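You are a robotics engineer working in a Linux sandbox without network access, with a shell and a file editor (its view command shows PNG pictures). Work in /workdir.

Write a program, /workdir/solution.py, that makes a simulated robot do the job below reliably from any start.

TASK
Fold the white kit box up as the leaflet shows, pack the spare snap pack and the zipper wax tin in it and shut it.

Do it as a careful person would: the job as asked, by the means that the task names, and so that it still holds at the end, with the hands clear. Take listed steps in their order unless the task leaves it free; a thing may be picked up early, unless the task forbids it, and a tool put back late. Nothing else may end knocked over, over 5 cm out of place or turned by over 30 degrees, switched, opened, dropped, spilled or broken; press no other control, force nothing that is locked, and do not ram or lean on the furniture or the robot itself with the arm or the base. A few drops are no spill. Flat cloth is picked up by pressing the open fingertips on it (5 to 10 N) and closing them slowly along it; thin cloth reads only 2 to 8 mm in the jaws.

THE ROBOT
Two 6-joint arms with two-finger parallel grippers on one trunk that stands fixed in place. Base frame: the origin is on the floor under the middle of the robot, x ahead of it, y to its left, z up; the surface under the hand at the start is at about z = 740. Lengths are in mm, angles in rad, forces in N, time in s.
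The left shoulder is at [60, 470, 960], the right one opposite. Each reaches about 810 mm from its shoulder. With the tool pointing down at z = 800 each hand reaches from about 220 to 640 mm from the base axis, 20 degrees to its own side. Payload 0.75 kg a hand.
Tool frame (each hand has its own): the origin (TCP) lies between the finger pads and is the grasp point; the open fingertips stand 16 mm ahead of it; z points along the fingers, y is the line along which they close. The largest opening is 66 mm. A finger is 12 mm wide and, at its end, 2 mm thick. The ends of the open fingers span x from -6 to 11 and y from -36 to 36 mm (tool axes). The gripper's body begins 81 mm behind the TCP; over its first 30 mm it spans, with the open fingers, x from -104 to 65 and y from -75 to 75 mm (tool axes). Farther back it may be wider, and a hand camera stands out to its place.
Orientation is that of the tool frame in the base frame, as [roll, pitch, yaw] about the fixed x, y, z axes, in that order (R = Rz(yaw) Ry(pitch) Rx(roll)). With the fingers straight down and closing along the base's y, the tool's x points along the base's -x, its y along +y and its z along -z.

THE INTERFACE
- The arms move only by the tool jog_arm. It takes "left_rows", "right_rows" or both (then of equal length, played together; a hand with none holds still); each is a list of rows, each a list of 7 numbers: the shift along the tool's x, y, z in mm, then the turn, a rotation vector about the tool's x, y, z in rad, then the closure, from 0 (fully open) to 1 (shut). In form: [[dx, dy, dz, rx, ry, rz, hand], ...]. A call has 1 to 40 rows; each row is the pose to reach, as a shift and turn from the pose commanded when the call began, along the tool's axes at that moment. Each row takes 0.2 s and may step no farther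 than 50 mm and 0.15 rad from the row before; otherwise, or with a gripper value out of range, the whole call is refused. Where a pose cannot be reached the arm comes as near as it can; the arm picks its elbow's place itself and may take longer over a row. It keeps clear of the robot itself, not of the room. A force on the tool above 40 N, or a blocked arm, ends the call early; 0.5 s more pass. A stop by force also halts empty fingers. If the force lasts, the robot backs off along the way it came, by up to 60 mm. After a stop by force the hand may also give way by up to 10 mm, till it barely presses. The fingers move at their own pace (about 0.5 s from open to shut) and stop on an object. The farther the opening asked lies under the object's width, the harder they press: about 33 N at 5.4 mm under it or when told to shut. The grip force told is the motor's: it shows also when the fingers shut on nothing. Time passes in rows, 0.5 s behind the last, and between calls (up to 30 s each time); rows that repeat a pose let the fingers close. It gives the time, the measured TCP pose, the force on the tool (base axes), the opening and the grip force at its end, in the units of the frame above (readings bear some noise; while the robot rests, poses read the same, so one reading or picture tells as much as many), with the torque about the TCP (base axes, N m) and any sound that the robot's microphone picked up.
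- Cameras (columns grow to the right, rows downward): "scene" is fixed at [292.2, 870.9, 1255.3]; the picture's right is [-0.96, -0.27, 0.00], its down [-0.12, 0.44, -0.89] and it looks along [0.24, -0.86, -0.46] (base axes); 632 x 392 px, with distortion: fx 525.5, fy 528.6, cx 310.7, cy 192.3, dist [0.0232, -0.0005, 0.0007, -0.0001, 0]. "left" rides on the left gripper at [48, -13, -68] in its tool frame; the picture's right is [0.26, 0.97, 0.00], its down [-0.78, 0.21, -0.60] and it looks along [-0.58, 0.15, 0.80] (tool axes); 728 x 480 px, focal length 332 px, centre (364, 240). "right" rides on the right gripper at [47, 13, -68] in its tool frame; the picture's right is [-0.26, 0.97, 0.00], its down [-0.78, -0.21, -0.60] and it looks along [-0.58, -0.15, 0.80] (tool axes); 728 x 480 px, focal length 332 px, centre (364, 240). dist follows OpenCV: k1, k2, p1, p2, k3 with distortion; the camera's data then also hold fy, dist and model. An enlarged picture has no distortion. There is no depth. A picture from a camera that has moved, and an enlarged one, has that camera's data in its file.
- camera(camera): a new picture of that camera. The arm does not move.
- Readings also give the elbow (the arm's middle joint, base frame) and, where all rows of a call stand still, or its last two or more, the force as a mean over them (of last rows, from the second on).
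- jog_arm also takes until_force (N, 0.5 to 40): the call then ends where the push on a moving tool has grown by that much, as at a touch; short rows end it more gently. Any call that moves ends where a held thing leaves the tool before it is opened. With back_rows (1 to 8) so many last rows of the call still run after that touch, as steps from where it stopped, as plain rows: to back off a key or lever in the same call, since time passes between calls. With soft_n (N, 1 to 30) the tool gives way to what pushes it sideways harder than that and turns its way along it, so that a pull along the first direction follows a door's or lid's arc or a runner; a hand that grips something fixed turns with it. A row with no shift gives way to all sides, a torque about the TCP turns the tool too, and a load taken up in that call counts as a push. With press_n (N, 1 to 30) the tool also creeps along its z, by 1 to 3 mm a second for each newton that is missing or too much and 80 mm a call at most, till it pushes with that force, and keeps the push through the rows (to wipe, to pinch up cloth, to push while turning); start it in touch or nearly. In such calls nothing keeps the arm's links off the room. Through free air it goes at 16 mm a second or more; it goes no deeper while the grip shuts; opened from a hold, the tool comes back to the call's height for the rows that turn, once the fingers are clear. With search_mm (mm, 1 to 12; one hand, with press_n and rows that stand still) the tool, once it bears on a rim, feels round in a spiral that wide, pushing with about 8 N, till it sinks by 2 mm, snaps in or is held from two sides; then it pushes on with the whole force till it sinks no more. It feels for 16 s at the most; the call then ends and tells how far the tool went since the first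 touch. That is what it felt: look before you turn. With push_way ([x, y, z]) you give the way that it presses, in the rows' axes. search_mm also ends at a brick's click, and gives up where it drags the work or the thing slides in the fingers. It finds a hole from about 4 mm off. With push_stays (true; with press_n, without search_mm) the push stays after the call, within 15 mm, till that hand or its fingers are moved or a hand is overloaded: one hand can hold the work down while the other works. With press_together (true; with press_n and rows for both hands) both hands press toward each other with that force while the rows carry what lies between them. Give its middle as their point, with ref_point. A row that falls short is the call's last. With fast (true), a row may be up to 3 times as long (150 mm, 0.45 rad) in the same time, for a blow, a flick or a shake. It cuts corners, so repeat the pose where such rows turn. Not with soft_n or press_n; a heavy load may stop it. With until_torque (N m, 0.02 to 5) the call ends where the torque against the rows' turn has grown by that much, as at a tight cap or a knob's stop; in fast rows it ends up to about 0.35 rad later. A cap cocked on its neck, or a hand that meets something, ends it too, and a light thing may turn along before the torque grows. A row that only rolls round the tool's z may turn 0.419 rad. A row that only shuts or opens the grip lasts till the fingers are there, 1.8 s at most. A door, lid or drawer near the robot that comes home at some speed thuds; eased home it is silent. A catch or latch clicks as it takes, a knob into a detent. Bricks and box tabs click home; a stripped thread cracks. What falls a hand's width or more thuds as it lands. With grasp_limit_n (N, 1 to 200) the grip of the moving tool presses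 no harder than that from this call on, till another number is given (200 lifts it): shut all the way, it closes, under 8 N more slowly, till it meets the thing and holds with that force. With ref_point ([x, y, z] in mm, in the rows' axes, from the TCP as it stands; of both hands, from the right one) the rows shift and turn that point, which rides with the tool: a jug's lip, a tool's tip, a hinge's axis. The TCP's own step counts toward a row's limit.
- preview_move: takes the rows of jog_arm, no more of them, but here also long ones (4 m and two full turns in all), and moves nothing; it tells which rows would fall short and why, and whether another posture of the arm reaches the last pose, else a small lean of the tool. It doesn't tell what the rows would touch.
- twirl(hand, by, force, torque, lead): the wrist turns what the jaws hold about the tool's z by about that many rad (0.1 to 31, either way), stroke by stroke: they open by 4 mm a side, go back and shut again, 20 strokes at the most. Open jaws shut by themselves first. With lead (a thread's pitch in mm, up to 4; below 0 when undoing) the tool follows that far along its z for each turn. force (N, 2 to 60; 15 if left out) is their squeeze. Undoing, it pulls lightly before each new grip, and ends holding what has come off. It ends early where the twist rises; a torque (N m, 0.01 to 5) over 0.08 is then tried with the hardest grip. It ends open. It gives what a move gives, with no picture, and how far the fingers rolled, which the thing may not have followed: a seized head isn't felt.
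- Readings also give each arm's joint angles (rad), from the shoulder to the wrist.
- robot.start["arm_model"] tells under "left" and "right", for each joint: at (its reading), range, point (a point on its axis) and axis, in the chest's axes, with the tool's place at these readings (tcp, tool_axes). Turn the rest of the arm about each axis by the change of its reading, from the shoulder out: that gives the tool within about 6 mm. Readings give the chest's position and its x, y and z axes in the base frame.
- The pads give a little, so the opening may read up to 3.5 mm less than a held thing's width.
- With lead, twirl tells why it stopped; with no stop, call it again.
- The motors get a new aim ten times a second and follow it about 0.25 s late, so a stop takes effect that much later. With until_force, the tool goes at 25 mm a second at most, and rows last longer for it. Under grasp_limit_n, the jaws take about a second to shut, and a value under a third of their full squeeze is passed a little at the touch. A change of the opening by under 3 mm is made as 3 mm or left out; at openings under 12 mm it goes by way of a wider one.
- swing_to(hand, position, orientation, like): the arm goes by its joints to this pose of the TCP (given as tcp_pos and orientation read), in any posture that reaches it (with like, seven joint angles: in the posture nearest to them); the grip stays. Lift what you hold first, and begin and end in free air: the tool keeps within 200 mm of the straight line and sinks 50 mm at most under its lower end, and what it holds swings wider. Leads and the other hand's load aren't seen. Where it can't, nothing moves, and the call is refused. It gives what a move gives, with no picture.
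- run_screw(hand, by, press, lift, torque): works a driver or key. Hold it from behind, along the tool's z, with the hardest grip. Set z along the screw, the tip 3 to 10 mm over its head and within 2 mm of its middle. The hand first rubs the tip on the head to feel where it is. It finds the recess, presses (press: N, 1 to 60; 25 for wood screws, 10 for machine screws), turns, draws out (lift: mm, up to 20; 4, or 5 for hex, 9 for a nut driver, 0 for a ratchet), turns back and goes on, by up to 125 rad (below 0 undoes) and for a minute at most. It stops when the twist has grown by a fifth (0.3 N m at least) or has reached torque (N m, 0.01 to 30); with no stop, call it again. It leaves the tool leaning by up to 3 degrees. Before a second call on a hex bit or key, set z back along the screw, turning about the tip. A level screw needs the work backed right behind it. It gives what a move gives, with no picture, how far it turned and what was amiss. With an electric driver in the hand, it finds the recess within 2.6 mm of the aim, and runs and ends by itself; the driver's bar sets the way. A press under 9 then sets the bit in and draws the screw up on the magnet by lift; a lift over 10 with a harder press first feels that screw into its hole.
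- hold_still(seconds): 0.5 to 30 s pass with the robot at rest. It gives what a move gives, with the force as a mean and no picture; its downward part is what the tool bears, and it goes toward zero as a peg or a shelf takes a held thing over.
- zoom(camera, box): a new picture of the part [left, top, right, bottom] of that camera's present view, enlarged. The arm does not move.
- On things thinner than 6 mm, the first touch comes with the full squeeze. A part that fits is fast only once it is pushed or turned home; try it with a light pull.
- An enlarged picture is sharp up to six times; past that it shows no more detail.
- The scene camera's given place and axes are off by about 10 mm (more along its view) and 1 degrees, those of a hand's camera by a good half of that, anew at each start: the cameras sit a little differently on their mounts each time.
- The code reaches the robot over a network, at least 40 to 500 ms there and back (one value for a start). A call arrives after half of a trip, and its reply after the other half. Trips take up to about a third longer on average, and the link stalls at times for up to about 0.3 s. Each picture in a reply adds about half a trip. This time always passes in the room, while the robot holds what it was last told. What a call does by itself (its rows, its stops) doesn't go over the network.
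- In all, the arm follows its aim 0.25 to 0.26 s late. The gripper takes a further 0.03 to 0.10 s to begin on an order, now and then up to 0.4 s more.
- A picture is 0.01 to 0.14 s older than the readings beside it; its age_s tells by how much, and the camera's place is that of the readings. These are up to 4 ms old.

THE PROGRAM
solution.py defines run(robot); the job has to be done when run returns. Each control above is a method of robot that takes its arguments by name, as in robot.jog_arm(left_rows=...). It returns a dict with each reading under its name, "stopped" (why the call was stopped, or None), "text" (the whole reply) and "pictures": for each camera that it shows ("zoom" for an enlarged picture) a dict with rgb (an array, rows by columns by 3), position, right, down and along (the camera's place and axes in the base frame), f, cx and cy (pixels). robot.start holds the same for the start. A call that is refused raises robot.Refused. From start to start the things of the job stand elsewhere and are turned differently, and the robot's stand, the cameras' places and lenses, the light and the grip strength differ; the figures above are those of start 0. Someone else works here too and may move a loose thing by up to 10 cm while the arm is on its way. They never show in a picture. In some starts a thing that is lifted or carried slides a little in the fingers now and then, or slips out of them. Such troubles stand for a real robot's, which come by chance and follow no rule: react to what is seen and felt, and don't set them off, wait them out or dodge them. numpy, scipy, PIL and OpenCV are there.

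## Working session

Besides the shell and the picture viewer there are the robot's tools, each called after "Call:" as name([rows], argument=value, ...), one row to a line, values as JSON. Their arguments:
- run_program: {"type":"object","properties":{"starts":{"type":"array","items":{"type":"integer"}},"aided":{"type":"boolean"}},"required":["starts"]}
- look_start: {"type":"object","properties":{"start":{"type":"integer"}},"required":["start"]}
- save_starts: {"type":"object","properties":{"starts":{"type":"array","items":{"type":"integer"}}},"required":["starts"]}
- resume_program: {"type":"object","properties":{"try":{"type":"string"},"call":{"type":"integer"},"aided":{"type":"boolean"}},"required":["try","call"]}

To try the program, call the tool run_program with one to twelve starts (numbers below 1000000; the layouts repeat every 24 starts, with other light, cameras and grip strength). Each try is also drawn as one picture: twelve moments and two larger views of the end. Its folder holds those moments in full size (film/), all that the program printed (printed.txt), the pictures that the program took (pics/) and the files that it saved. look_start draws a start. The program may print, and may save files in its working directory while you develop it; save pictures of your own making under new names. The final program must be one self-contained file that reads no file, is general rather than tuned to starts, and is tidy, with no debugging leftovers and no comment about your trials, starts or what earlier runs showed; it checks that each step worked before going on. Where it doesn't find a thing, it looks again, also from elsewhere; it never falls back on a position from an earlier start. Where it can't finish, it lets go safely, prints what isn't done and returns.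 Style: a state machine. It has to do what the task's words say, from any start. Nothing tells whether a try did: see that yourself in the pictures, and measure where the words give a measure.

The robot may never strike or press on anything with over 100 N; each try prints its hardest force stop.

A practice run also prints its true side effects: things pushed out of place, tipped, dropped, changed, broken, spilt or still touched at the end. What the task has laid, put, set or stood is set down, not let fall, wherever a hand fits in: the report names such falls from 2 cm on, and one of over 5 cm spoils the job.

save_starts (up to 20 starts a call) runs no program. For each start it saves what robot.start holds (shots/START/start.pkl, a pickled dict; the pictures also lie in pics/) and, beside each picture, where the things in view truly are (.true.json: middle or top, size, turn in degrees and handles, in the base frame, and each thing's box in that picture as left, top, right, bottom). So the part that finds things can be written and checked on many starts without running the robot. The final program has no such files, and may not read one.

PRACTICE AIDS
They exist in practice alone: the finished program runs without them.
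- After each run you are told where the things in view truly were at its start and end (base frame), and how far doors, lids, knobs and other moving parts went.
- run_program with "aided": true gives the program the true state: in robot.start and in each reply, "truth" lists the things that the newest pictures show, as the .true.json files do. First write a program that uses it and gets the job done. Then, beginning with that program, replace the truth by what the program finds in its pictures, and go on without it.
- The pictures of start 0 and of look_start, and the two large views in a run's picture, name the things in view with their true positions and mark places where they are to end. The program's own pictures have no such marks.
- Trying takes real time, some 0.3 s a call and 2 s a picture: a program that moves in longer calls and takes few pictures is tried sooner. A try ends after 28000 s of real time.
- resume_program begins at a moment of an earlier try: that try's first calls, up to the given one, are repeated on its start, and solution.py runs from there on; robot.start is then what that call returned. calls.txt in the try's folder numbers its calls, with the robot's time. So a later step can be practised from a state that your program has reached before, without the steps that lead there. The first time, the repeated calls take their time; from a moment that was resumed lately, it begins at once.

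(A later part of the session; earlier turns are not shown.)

```bash
cd /workdir; ls; cat solution.py; wc -l src/*.py
```

```text
a1.py
a2.py
fit0.py
fit1.py
fit2.py
fit3.py
fits.pkl
geo0.py
geo1.py
mean.npy
mock.py
mont.py
pics
rooms.pkl
runs
scenes.pkl
shots
solution.py
src
start0
t1.py
t10.py
t2.py
t3.py
t4.py
t5.py
t6.py
t7.py
t8.py
t9.py
top.py
import sys; sys.path.insert(0,'/workdir/src')
from ops import *
def run(robot):
    b=Ops.load(robot,'/workdir/runs/047_start15/state_B.pkl')
    b.raise_front();b.peek();b.save('F')
    b.roll_front();b.peek();b.save('R')
   63 src/base.py
   57 src/calib.py
  131 src/card.py
  272 src/craft.py
   86 src/dev.py
   27 src/dev2.py
   40 src/dev3.py
   42 src/hand0.py
   32 src/kin0.py
  214 src/motion.py
   22 src/ops.py
  265 src/rig.py
   41 src/room.py
  205 src/sight.py
  111 src/space.py
 1608 total
```

```bash
cd /workdir; cat src/craft.py
```

```text
from rig import *
# ---8<---
# ---------------------------------------------------------------- folding

WALL = 55.0
FRONT_EARS = [("ear", s, -1) for s in (1, -1)]
SWINGS = (0, 10, -10, 20, -20, 30, -30)
# Where the upper and the lower fingertip go to roll the front wall: how far in from its foot, and how high.
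ROLL = [(-96, 40, -97.2, 38.4), (-68, 62, -69.2, 60.4), (-48, 82, -76, 42), (-22, 95, -56, 46), (-1, 99, -36, 49), (16, 95, -19, 45),
        (31, 84, -6, 33), (39, 72, -4.5, 29), (42, 57, -4.5, 27), (40, 43, -4.5, 26), (33, 31, -4.5, 25), (24, 25, -4, 24),
        (15, 22, -3.5, 22)]


def ramp(x, *pairs):
    return float(np.interp(x, *zip(*pairs)))


class Crease:
    """A level crease. Points are given from a place on it: so far out from it, and so high above it."""

    def __init__(self, box, name, along=0.0):
        parent, point, axis, _ = PANELS[name]
        T = box.frames()[parent]
        self.axis = T[:3, :2] @ axis
        self.out = np.cross(Z, self.axis)
        self.along = T[:3, :2] @ np.abs(axis)
        self.centre = apply(T, lift(point)) + along * self.along

    def at(self, out, height, along=0.0):
        return self.centre + out * self.out + height * Z + along * self.along

    def around(self, radius, angle, behind=2.5, along=0.0):
        """A point behind the panel when that stands at the angle."""
        cosine, sine = math.cos(angle * RAD), math.sin(angle * RAD)
        return self.at(radius * cosine + behind * sine, radius * sine - behind * cosine, along)

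    def facing(self, pitch, swing, flip):
        """The tool's axes with the fingers' faces along the crease, pointing down across it and by swing along it."""
        return pointing(heading_of(-self.out), pitch, flip) @ rot(Y * swing * RAD)

    def hand(self):
        """The hand on whose side the panel lies."""
        return "left" if self.out[1] > 0 else "right"


class Folder(Rig):
    """Folds the creases of the box, one hand holding it down while the other works."""

    # -- placing the box for a step

    def station(self, depth, turn, across=0.0):
        """The box with its middle so deep on the table, turned against the edge, and so far to the left."""
        inward = self.room.inward
        left = np.array([-inward[1], inward[0]])
        ahead = (self.room.edge + depth) * inward
        middle = ahead + left * (across - ahead[1] / left[1])
        return self.kept_on_table(Box.at(*middle, heading_of(inward) + turn, self.box.angles))

    def stations(self, depths, turns, acrosses):
        """All such places, those that are made of the first of each list first."""
        ranked = sorted(itertools.product(*map(enumerate, (depths, turns, acrosses))), key=lambda picks: sum(k for k, _ in picks))
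        return (self.station(*(value for _, value in picks)) for picks in ranked)

    def imagine(self, box, plan):
        """What plan gives with the box lying so, or None if it finds no way."""
        trial = copy.copy(self)
        trial.box = box
        try:
            return plan(trial)
        except Stuck:
            return None

    def arrange(self, plan, *places):
        """Gives what plan makes of the box, after moving the box to one of the places if that is needed."""
        for _ in range(5):
            if found := self.imagine(self.box, plan):
                return found
            goal = next((box for box in self.stations(*places) if self.imagine(box, plan)), None)
            if goal is None:
                raise Stuck("there is no place on the table where the hands have room for it")
            self.carry(goal)
            self.look()
        raise Stuck("the box does not get to where the hands need it")

    def drags(self, path):
        """Ways to pinch a standing wall and take the box along the path, each with how good it is."""
        walls = [((s * 86.5, v), (1, 0), [("side", s), ("ear", s, 1), ("ear", s, -1)])
                 for v in (0, 25, -25) for s in (1, -1) if self.box.angles["side", s] > 60]
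        for (k, (spot, normal, names)), hand, tilt, flip in itertools.product(
                enumerate(walls), HANDS, (0, 15, -15, 30, -30), (90, -90)):
            grasp = holding(rot(lift(normal) * tilt * RAD) @ pointing(heading_of(normal), 90, flip), [2.5, 0, TIP], lift(spot, 27))
            way = [Step(box.T @ grasp, 0.0) for box in path]
            way = [Step(way[0].T, 44.0)] + way + [Step(way[-1].T, 30.0)]
            spare = min(self[hand].spare(step.T) for step in way)
            turns = np.abs(np.diff([joints(hand, step.T) for step in way], axis=0)).max()
            if turns < 0.5 and self.allowed(hand, way + [self.above(hand, way[0]), self.above(hand, way[-1])]):
                if clearance(hand, way[0], standing(self.box, names[:1])) > 4:
                    yield min(spare, 0.3) - abs(tilt) / 150 - k / 100, hand, way

    def carry(self, goal):
        """Drags the box by a wall toward the goal, as far as one hand can take it."""
        path = self.slide_path(goal)
        while not (options := list(self.drags(path))):
            if len(path) <= 2:
                raise Stuck("no hand can take the box there")
            path = path[:max(2, len(path) * 3 // 4)]
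        _, hand, way = max(options, key=lambda option: option[0])
        self.approach(**{hand: way[0]})
        self.pinch(hand)
        self.place(90, **{hand: [step.shifted(3 * Z) for step in way[1:-1]] + [way[-2].shifted(Z)]})
        self.grip(hand, way[-1].gap)
        self.box = path[-1]
        self.park(hand)

    # -- one hand holds, the other works

    def choose(self, hand, ways, walls, room=4):
        """The first of the ways, each given in parts, that the hand can go without touching the walls."""
        for parts in ways:
            way = sum(parts, [])
            if self.allowed(hand, way + [self.above(hand, way[0]), self.above(hand, way[-1])]):
                if all(clearance(hand, step, walls) > room for step in way):
                    return parts
        raise Stuck(f"the {hand} hand finds no room")

    def helper(self, worker, spots, way, bends):
        """How the other hand can hold the box down, out of the way of the worker and of the panels as they move."""
        taken = Sweep(worker, [self.above(worker, way[0])] + way + [self.above(worker, way[-1])],
                      *(standing(self.box.bent(angles)) for angles in [{}] + bends))
        return {OTHER[worker]: self.holder(OTHER[worker], [self.box.point(u, v, 2 * HALF_CARD) for u, v in spots], taken)}

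    def work(self, speed, hand, way):
        """Goes a way in touch with the card. A panel that slips from between the fingers is no reason to stop."""
        for _ in range(4):
            if self.move(speed, **{hand: way}):
                return
            if "left the tool" not in self.reply["stopped"]:
                break
            way = way[np.argmin([np.linalg.norm(tip_of(step.T) - self[hand].tip) for step in way]):]
        raise Stuck("a finger was stopped")

    def pinch(self, hand):
        self.grip(hand, 0)
        if self[hand].gap < 0.9:
            raise Stuck("the fingers shut on nothing")

    def let_go(self, hand):
        """Lifts the working hand and then the holding one, and takes both out of view."""
        self.rise(hand)
        self.release(OTHER[hand])
        self.park(hand)
        self.park(OTHER[hand])

    def floor_spots(self, away):
        """Places on the floor for the holding finger, those that lie a little along a direction on the card first."""
        spots = [(u, v) for u in (-45, -22, 0, 22, 45) for v in (-35, -12, 12, 35)]
        return sorted(spots, key=lambda spot: abs(np.dot(spot, away) - 25) + 0.2 * math.hypot(*spot))

    def scoops(self, crease, length, span):
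        """Places along a panel's edge where it overhangs the table, with points that lead a finger under it there."""
        slope = self.room.inward @ crease.along[:2]
        for overhang in (22, 18, 30):
            along = -(self.room.depth(crease.at(length - 6, 0)) + overhang) / math.copysign(max(abs(slope), 0.1), slope)
            if span[0] < along < span[1] and abs(slope) > 0.5:
                yield along, [crease.at(length + out, height, along) for out, height in ((10, 14), (10, -6), (1, -6), (-7, -3))]

    def shovels(self, crease, length, span, angles, middle):
        """Ways to get a finger under a panel and to turn it through the angles."""
        for swing, pitch, (along, points), flip in itertools.product(
                SWINGS, (46, 54), self.scoops(crease, length, span), (90, -90)):
            points = points + [crease.around(ramp(angle, (30, length), (60, min(length, WALL))) - 12, angle,
                                             ramp(angle, (10, 4), (40, 2.5)), ramp(angle, (25, along), (70, middle))) for angle in angles]
            yield [[blade(crease.facing(pitch, swing, flip), point, crease.out) for point in points]]

    # -- the sides and their ears

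    def plan_side(self, s):
        side = ("side", s)
        crease = Crease(self.box, side)
        ways = self.shovels(crease, WALL, (-95, 50), np.linspace(10, 157, 22), -10)
        way, = self.choose(crease.hand(), ways, standing(self.box, carried_by(side)))
        bends = [{side: angle} for angle in np.linspace(0, 150, 8)]
        return crease.hand(), way, self.helper(crease.hand(), self.floor_spots((-s, 0)), way, bends)

    def raise_side(self, s):
        hand, way, holder = self.arrange(lambda rig: rig.plan_side(s), (45, 52, 38), (-90, -95, -85), (50, 20, 80))
        self.press(**holder)
        self.approach(**{hand: way[0]})
        self.work(30, hand, way[1:5])
        self.work(60, hand, way[5:])
        self.wait(6)
        self.move(80, True, **{hand: way[:-14:-1]})
        self.move(80, True, **{hand: [self[hand].step.shifted(Crease(self.box, ("side", s)).out * 25 + 10 * Z)]})
        self.box = self.box.bent({("side", s): 87, ("ear", s, 1): -18, ("ear", s, -1): -18})
        self.let_go(hand)

    def twists(self, name, inward, places, bends):
        """Ways to hold a panel by its faces at a place on its edge, and turn it with the hand."""
        for place, tilt, flip in itertools.product(places, (0, 10, -10, 18, -18), (1, -1)):
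            grasp = holding(rot(Z * tilt * RAD) @ axes(lift(inward), y=flip * Z), [2.5, 0, TIP], lift(place) + 16 * lift(inward))
            way = [Step(self.box.bent(angles).frames()[name] @ grasp, 0.0) for angles in bends]
            yield [[Step(way[0].T, 42.0)] + way[1:]]

    def plan_ear(self, s, w):
        side, ear = ("side", s), ("ear", s, w)
        hand = Crease(self.box, side).hand()
        bends = [{ear: angle, side: ramp(angle, (0, self.box.angles[side]), (40, 85))}
                 for angle in np.linspace(max(self.box.angles[ear], -12), 168, 23)]
        ways = self.twists(ear, (-s, 0), [(s * 139.7, w * v) for v in (101, 94, 87)], bends)
        way, = self.choose(hand, ways, standing(self.box, [side, ear]))
        return hand, way, self.helper(hand, [(-s * u, v) for u, v in ((60, 150), (100, 195), (60, 220))], way, [])

    def fold_ear(self, s, w):
        turns = [-90 + s * turn for turn in (8, 14, 2)]
        hand, way, holder = self.arrange(lambda rig: rig.plan_ear(s, w), (55, 45), turns, (40, 10, 70))
        self.press(**holder)
        self.approach(**{hand: way[0]})
        self.pinch(hand)
        self.work(90, hand, way[1:])
        self.wait(5)
        self.work(90, hand, way[:12:-1])
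        self.grip(hand, 24)
        self.box = self.box.bent({("ear", s, w): 90})
        self.let_go(hand)

    # -- the front wall and its roll

    def plan_front(self):
        crease = Crease(self.box, "front")
        ways = self.shovels(crease, 116, (-74, 74), np.linspace(5, 92, 14), 0)
        way, = self.choose(crease.hand(), ways, standing(self.box, carried_by("front") + FRONT_EARS))
        bends = [{"front": angle} for angle in (30, 60, 90)]
        return crease.hand(), way, self.helper(crease.hand(), self.floor_spots((0, 1)), way, bends)

    def raise_front(self):
        hand, way, holder = self.arrange(lambda rig: rig.plan_front(), (46, 40, 52), (0, 6, -6), (0, 30, -30))
        self.press(**holder)
        self.approach(**{hand: way[0]})
        self.work(30, hand, way[1:5])
        self.work(60, hand, way[5:])
        self.wait(3)
        self.work(80, hand, way[:-10:-1])
        self.move(80, True, **{hand: [self[hand].step.shifted(Crease(self.box, "front").out * 40)]})
        self.box = self.box.bent({"front": 46})
        self.let_go(hand)

    def rolls(self):
        """Ways for one finger to roll the front wall's upper part in, while the other backs the wall."""
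        crease = Crease(self.box, "front")
        for swing, flip in itertools.product(SWINGS, (90, -90)):
            yield [[blade(crease.facing(math.atan2(a - c, b - d) / RAD, swing, flip), crease.at(-a, b), -crease.out,
                          max(0, math.hypot(a - c, b - d) - 2)) for a, b, c, d in ROLL]]

    def plan_roll(self):
        hand = Crease(self.box, "front").hand()
        way, = self.choose(hand, self.rolls(), standing(self.box, carried_by("front") + FRONT_EARS))
        bends = [{"front": 90, "top": angle} for angle in (0, 30, 60, 90, 120)]
        return hand, way, self.helper(hand, [(u, v) for v in (35, 45) for u in (10, -10, 30, -30)], way, bends)

    def roll_front(self):
        hand, way, holder = self.arrange(lambda rig: rig.plan_roll(), (60, 80, 48), (0, 6, -6), (0, 30, -30))
        self.press(**holder)
        self.approach(**{hand: way[0]})
        self.work(45, hand, way[1:6])
        for k in range(6, len(way)):
            self.work(45, hand, way[k:k + 1])
            self.probe(hand, way[k])
        self.grip(hand, 0)
        self.probe(hand, way[-1])
        self.grip(hand, 30)
        self.box = self.box.bent({"front": 90, "top": 90, "inner": 90})
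        self.let_go(hand)
```

Call:
resume_program(try="047_start15", call=205, aided=true)

```text
start 15: the program ran to its end; ended at 550 s after 59 calls; force stops 0; side effects: none; picture: runs/048_start15/film.png
truly, at the start (base frame, mm): white kit box middle [457.0, 19.0, 741.0], turned 12.0 degrees; spare snap pack middle [515.0, -270.0, 749.0], turned -14.0 degrees; white kit box inside top [457.0, 21.0, 743.0], turned 12.0 degrees; zipper wax tin middle [335.0, -247.0, 749.0], turned 66.0 degrees; white kit box left back ear middle [326.0, 86.0, 741.0], turned to 0.0 degrees (shut 90.0, open 0.0); white kit box left side middle [345.0, -4.0, 741.0], turned to 0.0 degrees (shut 90.0, open 0.0); white kit box left lid wing middle [318.0, 180.0, 741.0], turned to 0.0 degrees (shut 90.0, open 0.0); white kit box left front ear middle [365.0, -95.0, 741.0], turned to -0.0 degrees (shut 90.0, open 0.0); white kit box back wall middle [437.0, 112.0, 741.0], turned to -0.0 degrees (shut 90.0, open 0.0); white kit box lid middle [419.0, 199.0, 741.0], turned to 0.0 degrees (shut 90.0, open 0.0); white kit box front wall middle [476.0, -73.0, 741.0], turned to -0.0 degrees (shut 90.0, open 0.0); white kit box wall top middle [483.0, -103.0, 741.0], turned to -0.0 degrees (shut 90.0, open 0.0); white kit box inner wall middle [489.0, -133.0, 741.0], turned to -0.0 degrees (shut 90.0, open 0.0); white kit box lid flap middle [401.0, 281.0, 741.0], turned to 0.0 degrees (shut 90.0, open 0.0); white kit box right back ear middle [549.0, 134.0, 741.0], turned to 0.0 degrees (shut 90.0, open 0.0); white kit box right side middle [569.0, 43.0, 741.0], turned to 0.0 degrees (shut 90.0, open 0.0)
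truly, at the end (base frame, mm): white kit box middle [318.0, -9.0, 742.0], turned -1.0 degrees; spare snap pack middle [515.0, -270.0, 749.0], turned -14.0 degrees; white kit box inside top [318.0, -7.0, 743.0], turned -1.0 degrees; zipper wax tin middle [335.0, -247.0, 749.0], turned 66.0 degrees; white kit box inner wall middle [317.0, -87.0, 809.0], turned to 32.3 degrees (shut 90.0, open 0.0); white kit box wall top middle [316.0, -108.0, 788.0], turned to 56.3 degrees (shut 90.0, open 0.0); white kit box lid flap middle [324.0, 258.0, 742.0], turned to 0.1 degrees (shut 90.0, open 0.0); white kit box lid middle [323.0, 174.0, 742.0], turned to 0.1 degrees (shut 90.0, open 0.0); white kit box front wall middle [317.0, -93.0, 763.0], turned to 51.9 degrees (shut 90.0, open 0.0); white kit box right front ear middle [375.0, -74.0, 770.0], turned to 89.3 degrees (shut 90.0, open 0.0); white kit box right lid wing middle [425.0, 175.0, 742.0], turned to 0.1 degrees (shut 90.0, open 0.0); white kit box left lid wing middle [220.0, 179.0, 742.0], turned to 0.1 degrees (shut 90.0, open 0.0); white kit box left front ear middle [260.0, -71.0, 769.0], turned to 89.4 degrees (shut 90.0, open 0.0); white kit box right back ear middle [378.0, 51.0, 770.0], turned to 93.1 degrees (shut 90.0, open 0.0); white kit box back wall middle [321.0, 85.0, 742.0], turned to -0.0 degrees (shut 90.0, open 0.0); white kit box left back ear middle [262.0, 54.0, 769.0], turned to 92.7 degrees (shut 90.0, open 0.0)
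truly, parts that move: white kit box left back ear turns from 90 (shut) to 0 (open) degrees: 0 at the start, -23.2 to 162.8 on the way, 92.7 at the end; white kit box left side turns from 90 (shut) to 0 (open) degrees: 0 at the start, 0 to 90.4 on the way, 89.4 at the end; white kit box left lid wing turns from 90 (shut) to 0 (open) degrees: 0 at the start, 0 to 0.1 on the way, 0.1 at the end; white kit box left front ear turns from 90 (shut) to 0 (open) degrees: -0 at the start, -23.2 to 155.2 on the way, 89.4 at the end; white kit box back wall turns from 90 (shut) to 0 (open) degrees: -0 at the start, -1.4 to 0.7 on the way, -0 at the end; white kit box lid turns from 90 (shut) to 0 (open) degrees: 0 at the start, -0.1 to 1 on the way, 0.1 at the end; white kit box front wall turns from 90 (shut) to 0 (open) degrees: -0 at the start, -0.3 to 90.6 on the way, 51.9 at the end; white kit box wall top turns from 90 (shut) to 0 (open) degrees: -0 at the start, -0 to 98.1 on the way, 56.3 at the end
#holder left [ 45. -15.]
#to left heading -89 pitch 58 cam [ 0.  -0.8  0.5] [359. -34. 754.]
#to right heading 104 pitch 45 cam [-1.  -0.1  0.1] [ 242. -186.  779.]
 #226 t=492 front=44 top=1 inner=1 s-=86 e--=91 e-+=93 s+=88 e+-=94 e++=93 moved [ 0.5  6.6 -1.4] fit 0.82 tilt 0
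saved F call 226
#holder left [-11.  43.]
#to left heading -121 pitch 50 cam [-0.4 -0.7  0.6] [305.  31. 755.]
#to right heading 88 pitch 37 cam [-1.  0. -0.] [ 312. -176.  781.]
   probe #240 t=519 front=91 top=30 inner=13 s-=86 e--=93 e-+=93 s+=87 e+-=94 e++=93  tilt 0
       gap 60.9 F [-3.3 -6.7  5. ] err [-0.7  0.1  4. ]
   probe #242 t=521 front=91 top=47 inner=13 s-=86 e--=93 e-+=93 s+=87 e+-=94 e++=93  tilt 0
       gap 58.0 F [ 0.  -2.4 -1.6] err [-0.3  0.9  6.7]
   probe #244 t=523 front=91 top=71 inner=13 s-=87 e--=95 e-+=93 s+=87 e+-=94 e++=93  tilt 0
       gap 52.5 F [-2.1 -4.6  6. ] err [-0.1  3.3  5.1]
   probe #246 t=525 front=90 top=90 inner=14 s-=89 e--=94 e-+=93 s+=89 e+-=94 e++=93  tilt 0
       gap 45.8 F [-3.  -6.1  5. ] err [-0.7  4.1  5.6]
  ! 247 ['stopped in row 4 (right hand): the held thing left the tool; the commanded pose is now the measured one']
   probe #249 t=528 front=90 top=98 inner=21 s-=90 e--=92 e-+=93 s+=90 e+-=92 e++=93  tilt 0
       gap 35.7 F [-6.4 -6.3  2.2] err [0.6 5.4 9. ]
  ! 250 ['stopped in row 3 (right hand): the held thing left the tool; the commanded pose is now the measured one']
   probe #252 t=531 front=90 top=98 inner=43 s-=90 e--=91 e-+=93 s+=90 e+-=91 e++=93  tilt 0
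       gap 26.4 F [-1.8 -2.1  6.5] err [ 3.   5.1 12.6]
   probe #254 t=532 front=90 top=98 inner=56 s-=90 e--=90 e-+=93 s+=90 e+-=91 e++=93  tilt 0
       gap 17.4 F [-4.5 -6.4  6.9] err [ 3.7  7.8 14.6]
   probe #256 t=533 front=89 top=97 inner=63 s-=90 e--=90 e-+=93 s+=90 e+-=90 e++=93  tilt 0
       gap 14.8 F [-3.3 -5.9  8.1] err [ 4.4  8.5 14.4]
 #264 t=550 front=52 top=56 inner=32 s-=89 e--=89 e-+=93 s+=88 e+-=89 e++=93 moved [4.2 2.9 0. ] fit 0.72 tilt 0
saved R call 264
```

```bash
cd /workdir; cat src/base.py src/motion.py src/card.py
```

```text
import copy
import math
import numpy as np
import cv2
from scipy.spatial.transform import Rotation

X, Y, Z = np.eye(3)
RAD = math.pi / 180


def unit(v):
    v = np.asarray(v, float)
    return v / np.linalg.norm(v)


def rot(vector):
    return cv2.Rodrigues(np.asarray(vector, float))[0]


def rotvec(matrix):
    axis = np.array([matrix[2, 1] - matrix[1, 2], matrix[0, 2] - matrix[2, 0], matrix[1, 0] - matrix[0, 1]]) / 2
    sine, cosine = np.linalg.norm(axis), (np.trace(matrix) - 1) / 2
    if cosine < -0.99:
        return Rotation.from_matrix(matrix).as_rotvec()
    return axis * (math.atan2(sine, cosine) / sine) if sine > 1e-12 else axis


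def pose(R=None, p=(0, 0, 0)):
    T = np.eye(4)
    if R is not None:
        T[:3, :3] = R
    T[:3, 3] = p
    return T


def inv(T):
    return pose(T[:3, :3].T, -T[:3, :3].T @ T[:3, 3])


def apply(T, points):
    return np.asarray(points, float) @ T[:3, :3].T + T[:3, 3]


def turn_about(point, vector):
    R = rot(vector)
    return pose(R, np.asarray(point, float) - R @ np.asarray(point, float))


def blend(A, B, t):
    return pose(A[:3, :3] @ rot(t * rotvec(A[:3, :3].T @ B[:3, :3])), (1 - t) * A[:3, 3] + t * B[:3, 3])


def axes(z, x=None, y=None):
    z = unit(z)
    if x is not None:
        x = unit(np.asarray(x, float) - z * (z @ x))
        return np.column_stack([x, np.cross(z, x), z])
    y = unit(np.asarray(y, float) - z * (z @ y))
    return np.column_stack([np.cross(y, z), y, z])


def wrap(a):
    return (a + math.pi) % (2 * math.pi) - math.pi
from base import *
# ---8<---
# ---------------------------------------------------------------- arms

HANDS = ("left", "right")
OTHER = {"left": "right", "right": "left"}
SHOULDER = {"left": np.array([60.0, 470, 960]), "right": np.array([60.0, -470, 960])}
UPPER_ARM, FOREARM, WRIST, ELBOW_OFFSET = 305.9, 300.0, 199.8, 0.1965
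JOINT_LOW = np.array([-3.05, -1.7, 0.035, -3.05, -1.833, -3.05])
JOINT_HIGH = np.array([3.05, 1.222, 3.107, 3.05, 2.199, 3.05])
STIFFNESS = np.array([43, 265, 227, 10, 37, 10]) * 1000.0
TIP = 16.0
OPEN = 66.0


def joints(hand, T):
    """Joint angles that put the tool at T (elbow up), stretched out where T is too far."""
    R = T[:3, :3]
    w = T[:3, 3] - WRIST * R[:, 2] - SHOULDER[hand]
    azimuth, radius = math.atan2(w[1], w[0]), math.hypot(w[0], w[1])
    d = min(max(math.hypot(radius, w[2]), 50), UPPER_ARM + FOREARM - 1e-6)
    bend = math.acos((d * d - UPPER_ARM ** 2 - FOREARM ** 2) / (2 * UPPER_ARM * FOREARM))
    lean = math.atan2(radius, w[2]) - math.atan2(FOREARM * math.sin(bend), UPPER_ARM + FOREARM * math.cos(bend))
    M = (rot(Z * azimuth) @ rot(Y * (lean + bend))).T @ R
    return np.array([azimuth, lean - ELBOW_OFFSET, bend + ELBOW_OFFSET, math.atan2(M[1, 2], M[0, 2]),
                     math.acos(min(max(M[2, 2], -1), 1)), math.atan2(M[2, 1], -M[2, 0])])


def chain(hand, q):
    """The axis of each joint, a point on it, and the tool's pose."""
    links = (0 * Z, rot(Y * ELBOW_OFFSET) @ Z * UPPER_ARM, FOREARM * Z, 0 * Z, 0 * Z, WRIST * Z)
    R, p, directions, points = np.eye(3), SHOULDER[hand], [], []
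    for angle, axis, link in zip(q, (Z, Y, Y, Z, Y, Z), links):
        directions.append(R @ axis)
        points.append(p)
        R = R @ rot(axis * angle)
        p = p + R @ link
    return np.array(directions), np.array(points), pose(R, p)


def forward(hand, q):
    return chain(hand, q)[2]


def tip_of(T):
    return apply(T, TIP * Z)


def trailing(hand, T):
    """How far each joint trails its command by friction, when turning forward and when turning back."""
    radius = np.linalg.norm((T[:3, 3] - SHOULDER[hand])[:2])
    return (np.array([-3.5, 2, -2.5, -5, -4.5, -5]) / 1000,
            np.array([3.2, 6.7 + 0.072 * radius, 15.3, 5, 5, 5]) / 1000)


class Step:
    """A pose for the tool, with the opening of its fingers and the force that their tips are to push with."""

    def __init__(self, T, gap=None, push=(0, 0, 0)):
        self.T, self.gap, self.push = T, gap, np.array(push, float)

    def toward(self, other, t):
        return Step(blend(self.T, other.T, t), (1 - t) * self.gap + t * other.gap, (1 - t) * self.push + t * other.push)

    def shifted(self, shift):
        return Step(pose(p=shift) @ self.T, self.gap)


class Arm:
    """Keeps track of one arm's command and leads it by the offsets, friction and softness of its joints."""

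    def __init__(self, hand, reading):
        self.hand = hand
        self.offset = np.zeros(6)
        self.read(reading)
        self.aim = Step(self.told, self.gap)
        self.push = np.zeros(3)

    def read(self, reading):
        R = Rotation.from_euler("xyz", reading[self.hand + "_orientation"]).as_matrix()
        self.told = pose(R, reading[self.hand + "_tcp_pos"])
        self.q = joints(self.hand, self.told)
        self.gap = reading[self.hand + "_finger_gap"]
        self.force = np.array(reading[self.hand + "_ft_force"], float)

    @property
    def now(self):
        return forward(self.hand, self.q + self.offset)

    @property
    def tip(self):
        return tip_of(self.now)

    @property
    def step(self):
        return Step(self.now, self.aim.gap, self.push)

    def spare(self, T):
        """How far (rad) the arm is at T from its nearest limit or dead point; negative if T is out of reach."""
        q = joints(self.hand, T)
        told = q - self.offset
        return min((told - JOINT_LOW).min() - 0.08, (JOINT_HIGH - told).min() - 0.08, min(q[4], told[4]) - 0.2,
                   min(q[2], told[2]) - ELBOW_OFFSET - 0.2)

    def loaded(self, step):
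        """The joint readings that the motors have to aim at for a step, friction aside."""
        q = joints(self.hand, step.T)
        if step.push.any():
            directions, points, _ = chain(self.hand, q)
            q = q + np.cross(directions, tip_of(step.T) - points) @ step.push / STIFFNESS
        return q - self.offset

    def lead(self, steps):
        """Commands that make the tool pass through the steps."""
        last = self.loaded(self.step)
        lag = wrap(last - joints(self.hand, self.aim.T))
        self.way = np.zeros(6)
        commands = []
        for step in steps:
            q = self.loaded(step)
            change = wrap(q - last)
            moved = np.abs(change) > 0.0015
            self.way[moved] = np.sign(change[moved])
            last = np.where(moved, q, last)
            ahead, back = trailing(self.hand, step.T)
            lag = np.where(self.way > 0, ahead, np.where(self.way < 0, back, lag))
            commands.append(Step(forward(self.hand, q - lag), step.gap))
        self.push = steps[-1].push
        return commands

    def relearn(self):
        """After a move through free air, the reading tells where the command must lie."""
        ahead, back = trailing(self.hand, self.told)
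        lag = np.clip(wrap(self.q - joints(self.hand, self.aim.T)), ahead, back)
        lag = np.where(self.way > 0, ahead, np.where(self.way < 0, back, lag))
        self.aim = Step(forward(self.hand, self.q - lag), self.aim.gap)


def between(paths, mm, rad):
    """Fills in equally long lists of steps so that no hand goes farther than mm or rad at a time."""
    filled = {hand: [] for hand in paths}
    for i in range(1, len(next(iter(paths.values())))):
        count = 1
        for path in paths.values():
            a, b = path[i - 1], path[i]
            D = inv(a.T) @ b.T
            count = max(count, math.ceil(np.linalg.norm(D[:3, 3]) / mm), math.ceil(np.linalg.norm(b.push - a.push) / 4),
                        math.ceil(np.linalg.norm(rotvec(D[:3, :3])) / rad))
        for hand, path in paths.items():
            filled[hand] += [path[i - 1].toward(path[i], (k + 1) / count) for k in range(count)]
    return filled


class Arms:
    def __init__(self, robot):
        self.robot = robot
        self.arm = {hand: Arm(hand, robot.start) for hand in HANDS}
        self.take(robot.start)

    def __getitem__(self, hand):
        return self.arm[hand]

    def take(self, reply):
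        self.reply = reply
        for hand, arm in self.arm.items():
            if hand + "_tcp_pos" in reply:
                arm.read(reply)
        return reply

    def send(self, commands, **options):
        """Plays commands; returns False if the robot stopped early."""
        commands = between({hand: [self[hand].aim] + path for hand, path in commands.items()}, 48, 0.145)
        for first in range(0, len(next(iter(commands.values()))), 40):
            rows = {}
            for hand, path in commands.items():
                rows[hand + "_rows"] = []
                for step in path[first:first + 40]:
                    D = inv(self[hand].aim.T) @ step.T
                    row = [*D[:3, 3], *rotvec(D[:3, :3]), np.clip(1 - step.gap / OPEN, 0, 1)]
                    rows[hand + "_rows"].append([float(value) for value in row])
                self[hand].aim = step
            self.take(self.robot.jog_arm(**rows, **options))
            if self.reply["stopped"]:
                for hand in commands:
                    self[hand].aim, self[hand].push = Step(self[hand].told, self[hand].aim.gap), np.zeros(3)
                return False
        return True

    def move(self, speed, free=False, **paths):
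        """Moves the tools through their lists of steps, at speed in mm/s; free says that they end touching nothing."""
        paths = {hand: [self[hand].step] + path for hand, path in paths.items()}
        wanted = between(paths, speed * 0.2, min(0.12, 0.02 + speed * 0.001))
        done = self.send({hand: self[hand].lead(path) for hand, path in wanted.items()})
        if done and free:
            for hand in paths:
                self[hand].relearn()
        return done

    def place(self, speed, within=1.5, **paths):
        """A move through free air that is corrected until the fingertips are read at their goal."""
        done = self.move(speed, True, **paths)
        for _ in range(2):
            paths = {hand: path[-1:] for hand, path in paths.items()
                     if np.linalg.norm(self[hand].tip - tip_of(path[-1].T)) > within}
            if not done or not paths:
                break
            done = self.move(speed, True, **paths)
        return done

    def grip(self, hand, gap, **options):
        return self.send({hand: [Step(self[hand].aim.T, gap)]}, **options)

    def wait(self, seconds):
        self.take(self.robot.hold_still(seconds=seconds))
from base import *
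# ---8<---
# ---------------------------------------------------------------- the box

TABLE = 740.0
HALF_CARD = 1.4
SLOTS = [[(a, -62.3), (a, -57.6), (b, -57.6), (b, -62.3)] for a, b in ((29.5, 65.7), (-65.7, -29.5))]


def mirrored(half):
    """Closes an outline given for u >= 0, from the front to the back."""
    return list(half) + [(-u, v) for u, v in reversed(half)]


def blank_panels():
    """The flat blank as name: (parent, point on the crease, axis of the fold, outline).

    u runs across the blank, v from the front wall toward the lid, both from the middle of the floor.
    """
    panels = {
        "floor": (None, None, None, mirrored([(86.5, -66.65), (86.5, 66.65)])),
        "front": ("floor", (0, -66.65), (-1, 0), mirrored([(87.8, -121.65), (87.8, -66.65)])),
        "top": ("front", (0, -121.65), (-1, 0), mirrored([(83.6, -128.35), (83.6, -121.65)])),
        "inner": ("top", (0, -128.35), (-1, 0), mirrored([(80.3, -180.3), (83.6, -128.35)])),
        "back": ("floor", (0, 66.65), (1, 0), mirrored([(85.1, 66.65), (85.1, 121.65)])),
        "lid": ("back", (0, 121.65), (1, 0), mirrored([(82.6, 121.65), (82.6, 244.9)])),
        "flap": ("lid", (0, 244.9), (1, 0), mirrored([(77, 244.9), (65.7, 290.7)])),
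    }
    ear = [(89.4, 63.2), (139.7, 63.2), (139.7, 102), (129.8, 122), (89.4, 122)]
    wing = [(82 + 47.3 * k / 5, 126.5 + 52.5 * (k / 5) ** 2) for k in range(6)] + [(129.2, 219.2), (82, 237.4)]
    for s in (-1, 1):
        def side(points, w=1):
            return [(s * u, w * v) for u, v in points][::s * w]
        panels["side", s] = ("floor", (s * 86.5, 0), (0, -s),
                             side([(86.5, -63.2), (141.5, -63.2), (141.5, 63.2), (86.5, 63.2)]))
        for w in (-1, 1):
            panels["ear", s, w] = (("side", s), (s * 114, w * 63.2), (w, 0), side(ear, w))
        panels["wing", s] = ("lid", (s * 82, 0), (0, -s), side(wing))
        panels["tab", s] = ("inner", None, None, side([(31.8, -183.1), (63.2, -183.1), (65, -180.3), (30, -180.3)]))
    return panels


PANELS = blank_panels()
CREASES = [name for name, panel in PANELS.items() if panel[1]]


def lift(points, w=0.0):
    points = np.asarray(points, float)
    return np.concatenate([points, np.full(points.shape[:-1] + (1,), w)], -1)


def sides_of(outline):
    """The corners of a convex outline, the length and direction of its sides and their outward normals."""
    corners = np.array(outline, float)
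    along = np.roll(corners, -1, 0) - corners
    length = np.linalg.norm(along, axis=1)
    along /= length[:, None]
    return corners, length, along, np.column_stack([along[:, 1], -along[:, 0]])


SIDES = {name: sides_of(panel[3]) for name, panel in PANELS.items()}


def within(name, points, margin=0.0):
    corners, _, _, normal = SIDES[name]
    return (points[..., :2] @ normal.T - (corners * normal).sum(1)).max(-1) < margin


def carried_by(crease):
    return [crease] + [n for name, panel in PANELS.items() if panel[0] == crease for n in carried_by(name)]


class Box:
    """Where the box lies (its floor's middle, on the table) and how far each crease is folded, in degrees."""

    def __init__(self, T, angles=None):
        self.T = T
        self.angles = dict.fromkeys(CREASES, 0.0) | (angles or {})

    @staticmethod
    def at(x, y, yaw, angles=None):
        return Box(pose(rot(Z * yaw * RAD), [x, y, TABLE]), angles)

    @property
    def yaw(self):
        return math.atan2(self.T[1, 0], self.T[0, 0]) / RAD

    def bent(self, angles):
        return Box(self.T, self.angles | angles)

    def level(self):
        return Box.at(*self.T[:2, 3], self.yaw, self.angles)

    def point(self, u, v, height=0.0):
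        return apply(self.T, [u, v, height])

    def frames(self):
        """For each panel, the transform from the flat blank's coordinates to the room."""
        frames = {None: self.T @ pose(p=Z * HALF_CARD)}
        for name, (parent, point, axis, _) in PANELS.items():
            frames[name] = frames[parent]
            if point and self.angles[name]:
                frames[name] = frames[parent] @ turn_about(lift(point), lift(axis) * self.angles[name] * RAD)
        del frames[None]
        return frames

    def corners(self):
        return np.vstack([apply(T, lift(SIDES[name][0])) for name, T in self.frames().items()])

    def flat_spots(self):
        """Places for a fingertip on the panels that lie on the table, where it bears on little else."""
        spots = {"floor": [(55, -35), (60, 45)], "front": [(65, -95)], "inner": [(60, -150)], "back": [(62, 95)],
                 "lid": [(62, 145), (62, 222)], "flap": [(48, 266)]}
        spots = {name: [(s * u, v) for u, v in places for s in (-1, 1)] for name, places in spots.items()}
        for s in (-1, 1):
            spots |= {("side", s): [(s * 114, 0)], ("ear", s, -1): [(s * 112, -92)], ("ear", s, 1): [(s * 112, 92)],
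                      ("wing", s): [(s * 104, 195)]}
        frames = self.frames()
        return [spot for name, places in spots.items() for spot in places
                if frames[name][2, 2] > 0.998 and apply(frames[name], lift(spot))[2] < TABLE + 5]


def first_hit(frames, eye, points):
    """For rays from the eye through the points, the index of the first panel that each meets, or -1."""
    nearest, index = np.full(len(points), np.inf), np.full(len(points), -1)
    for k, (name, T) in enumerate(frames.items()):
        origin, way = apply(inv(T), eye), (points - eye) @ T[:3, :3]
        far = (math.copysign(HALF_CARD, origin[2]) - origin[2]) / np.where(way[:, 2] == 0, 1e-9, way[:, 2])
        hit = (far > 0) & (far < nearest) & within(name, origin + far[:, None] * way, 0.1)
        nearest[hit], index[hit] = far[hit], k
    return index
```

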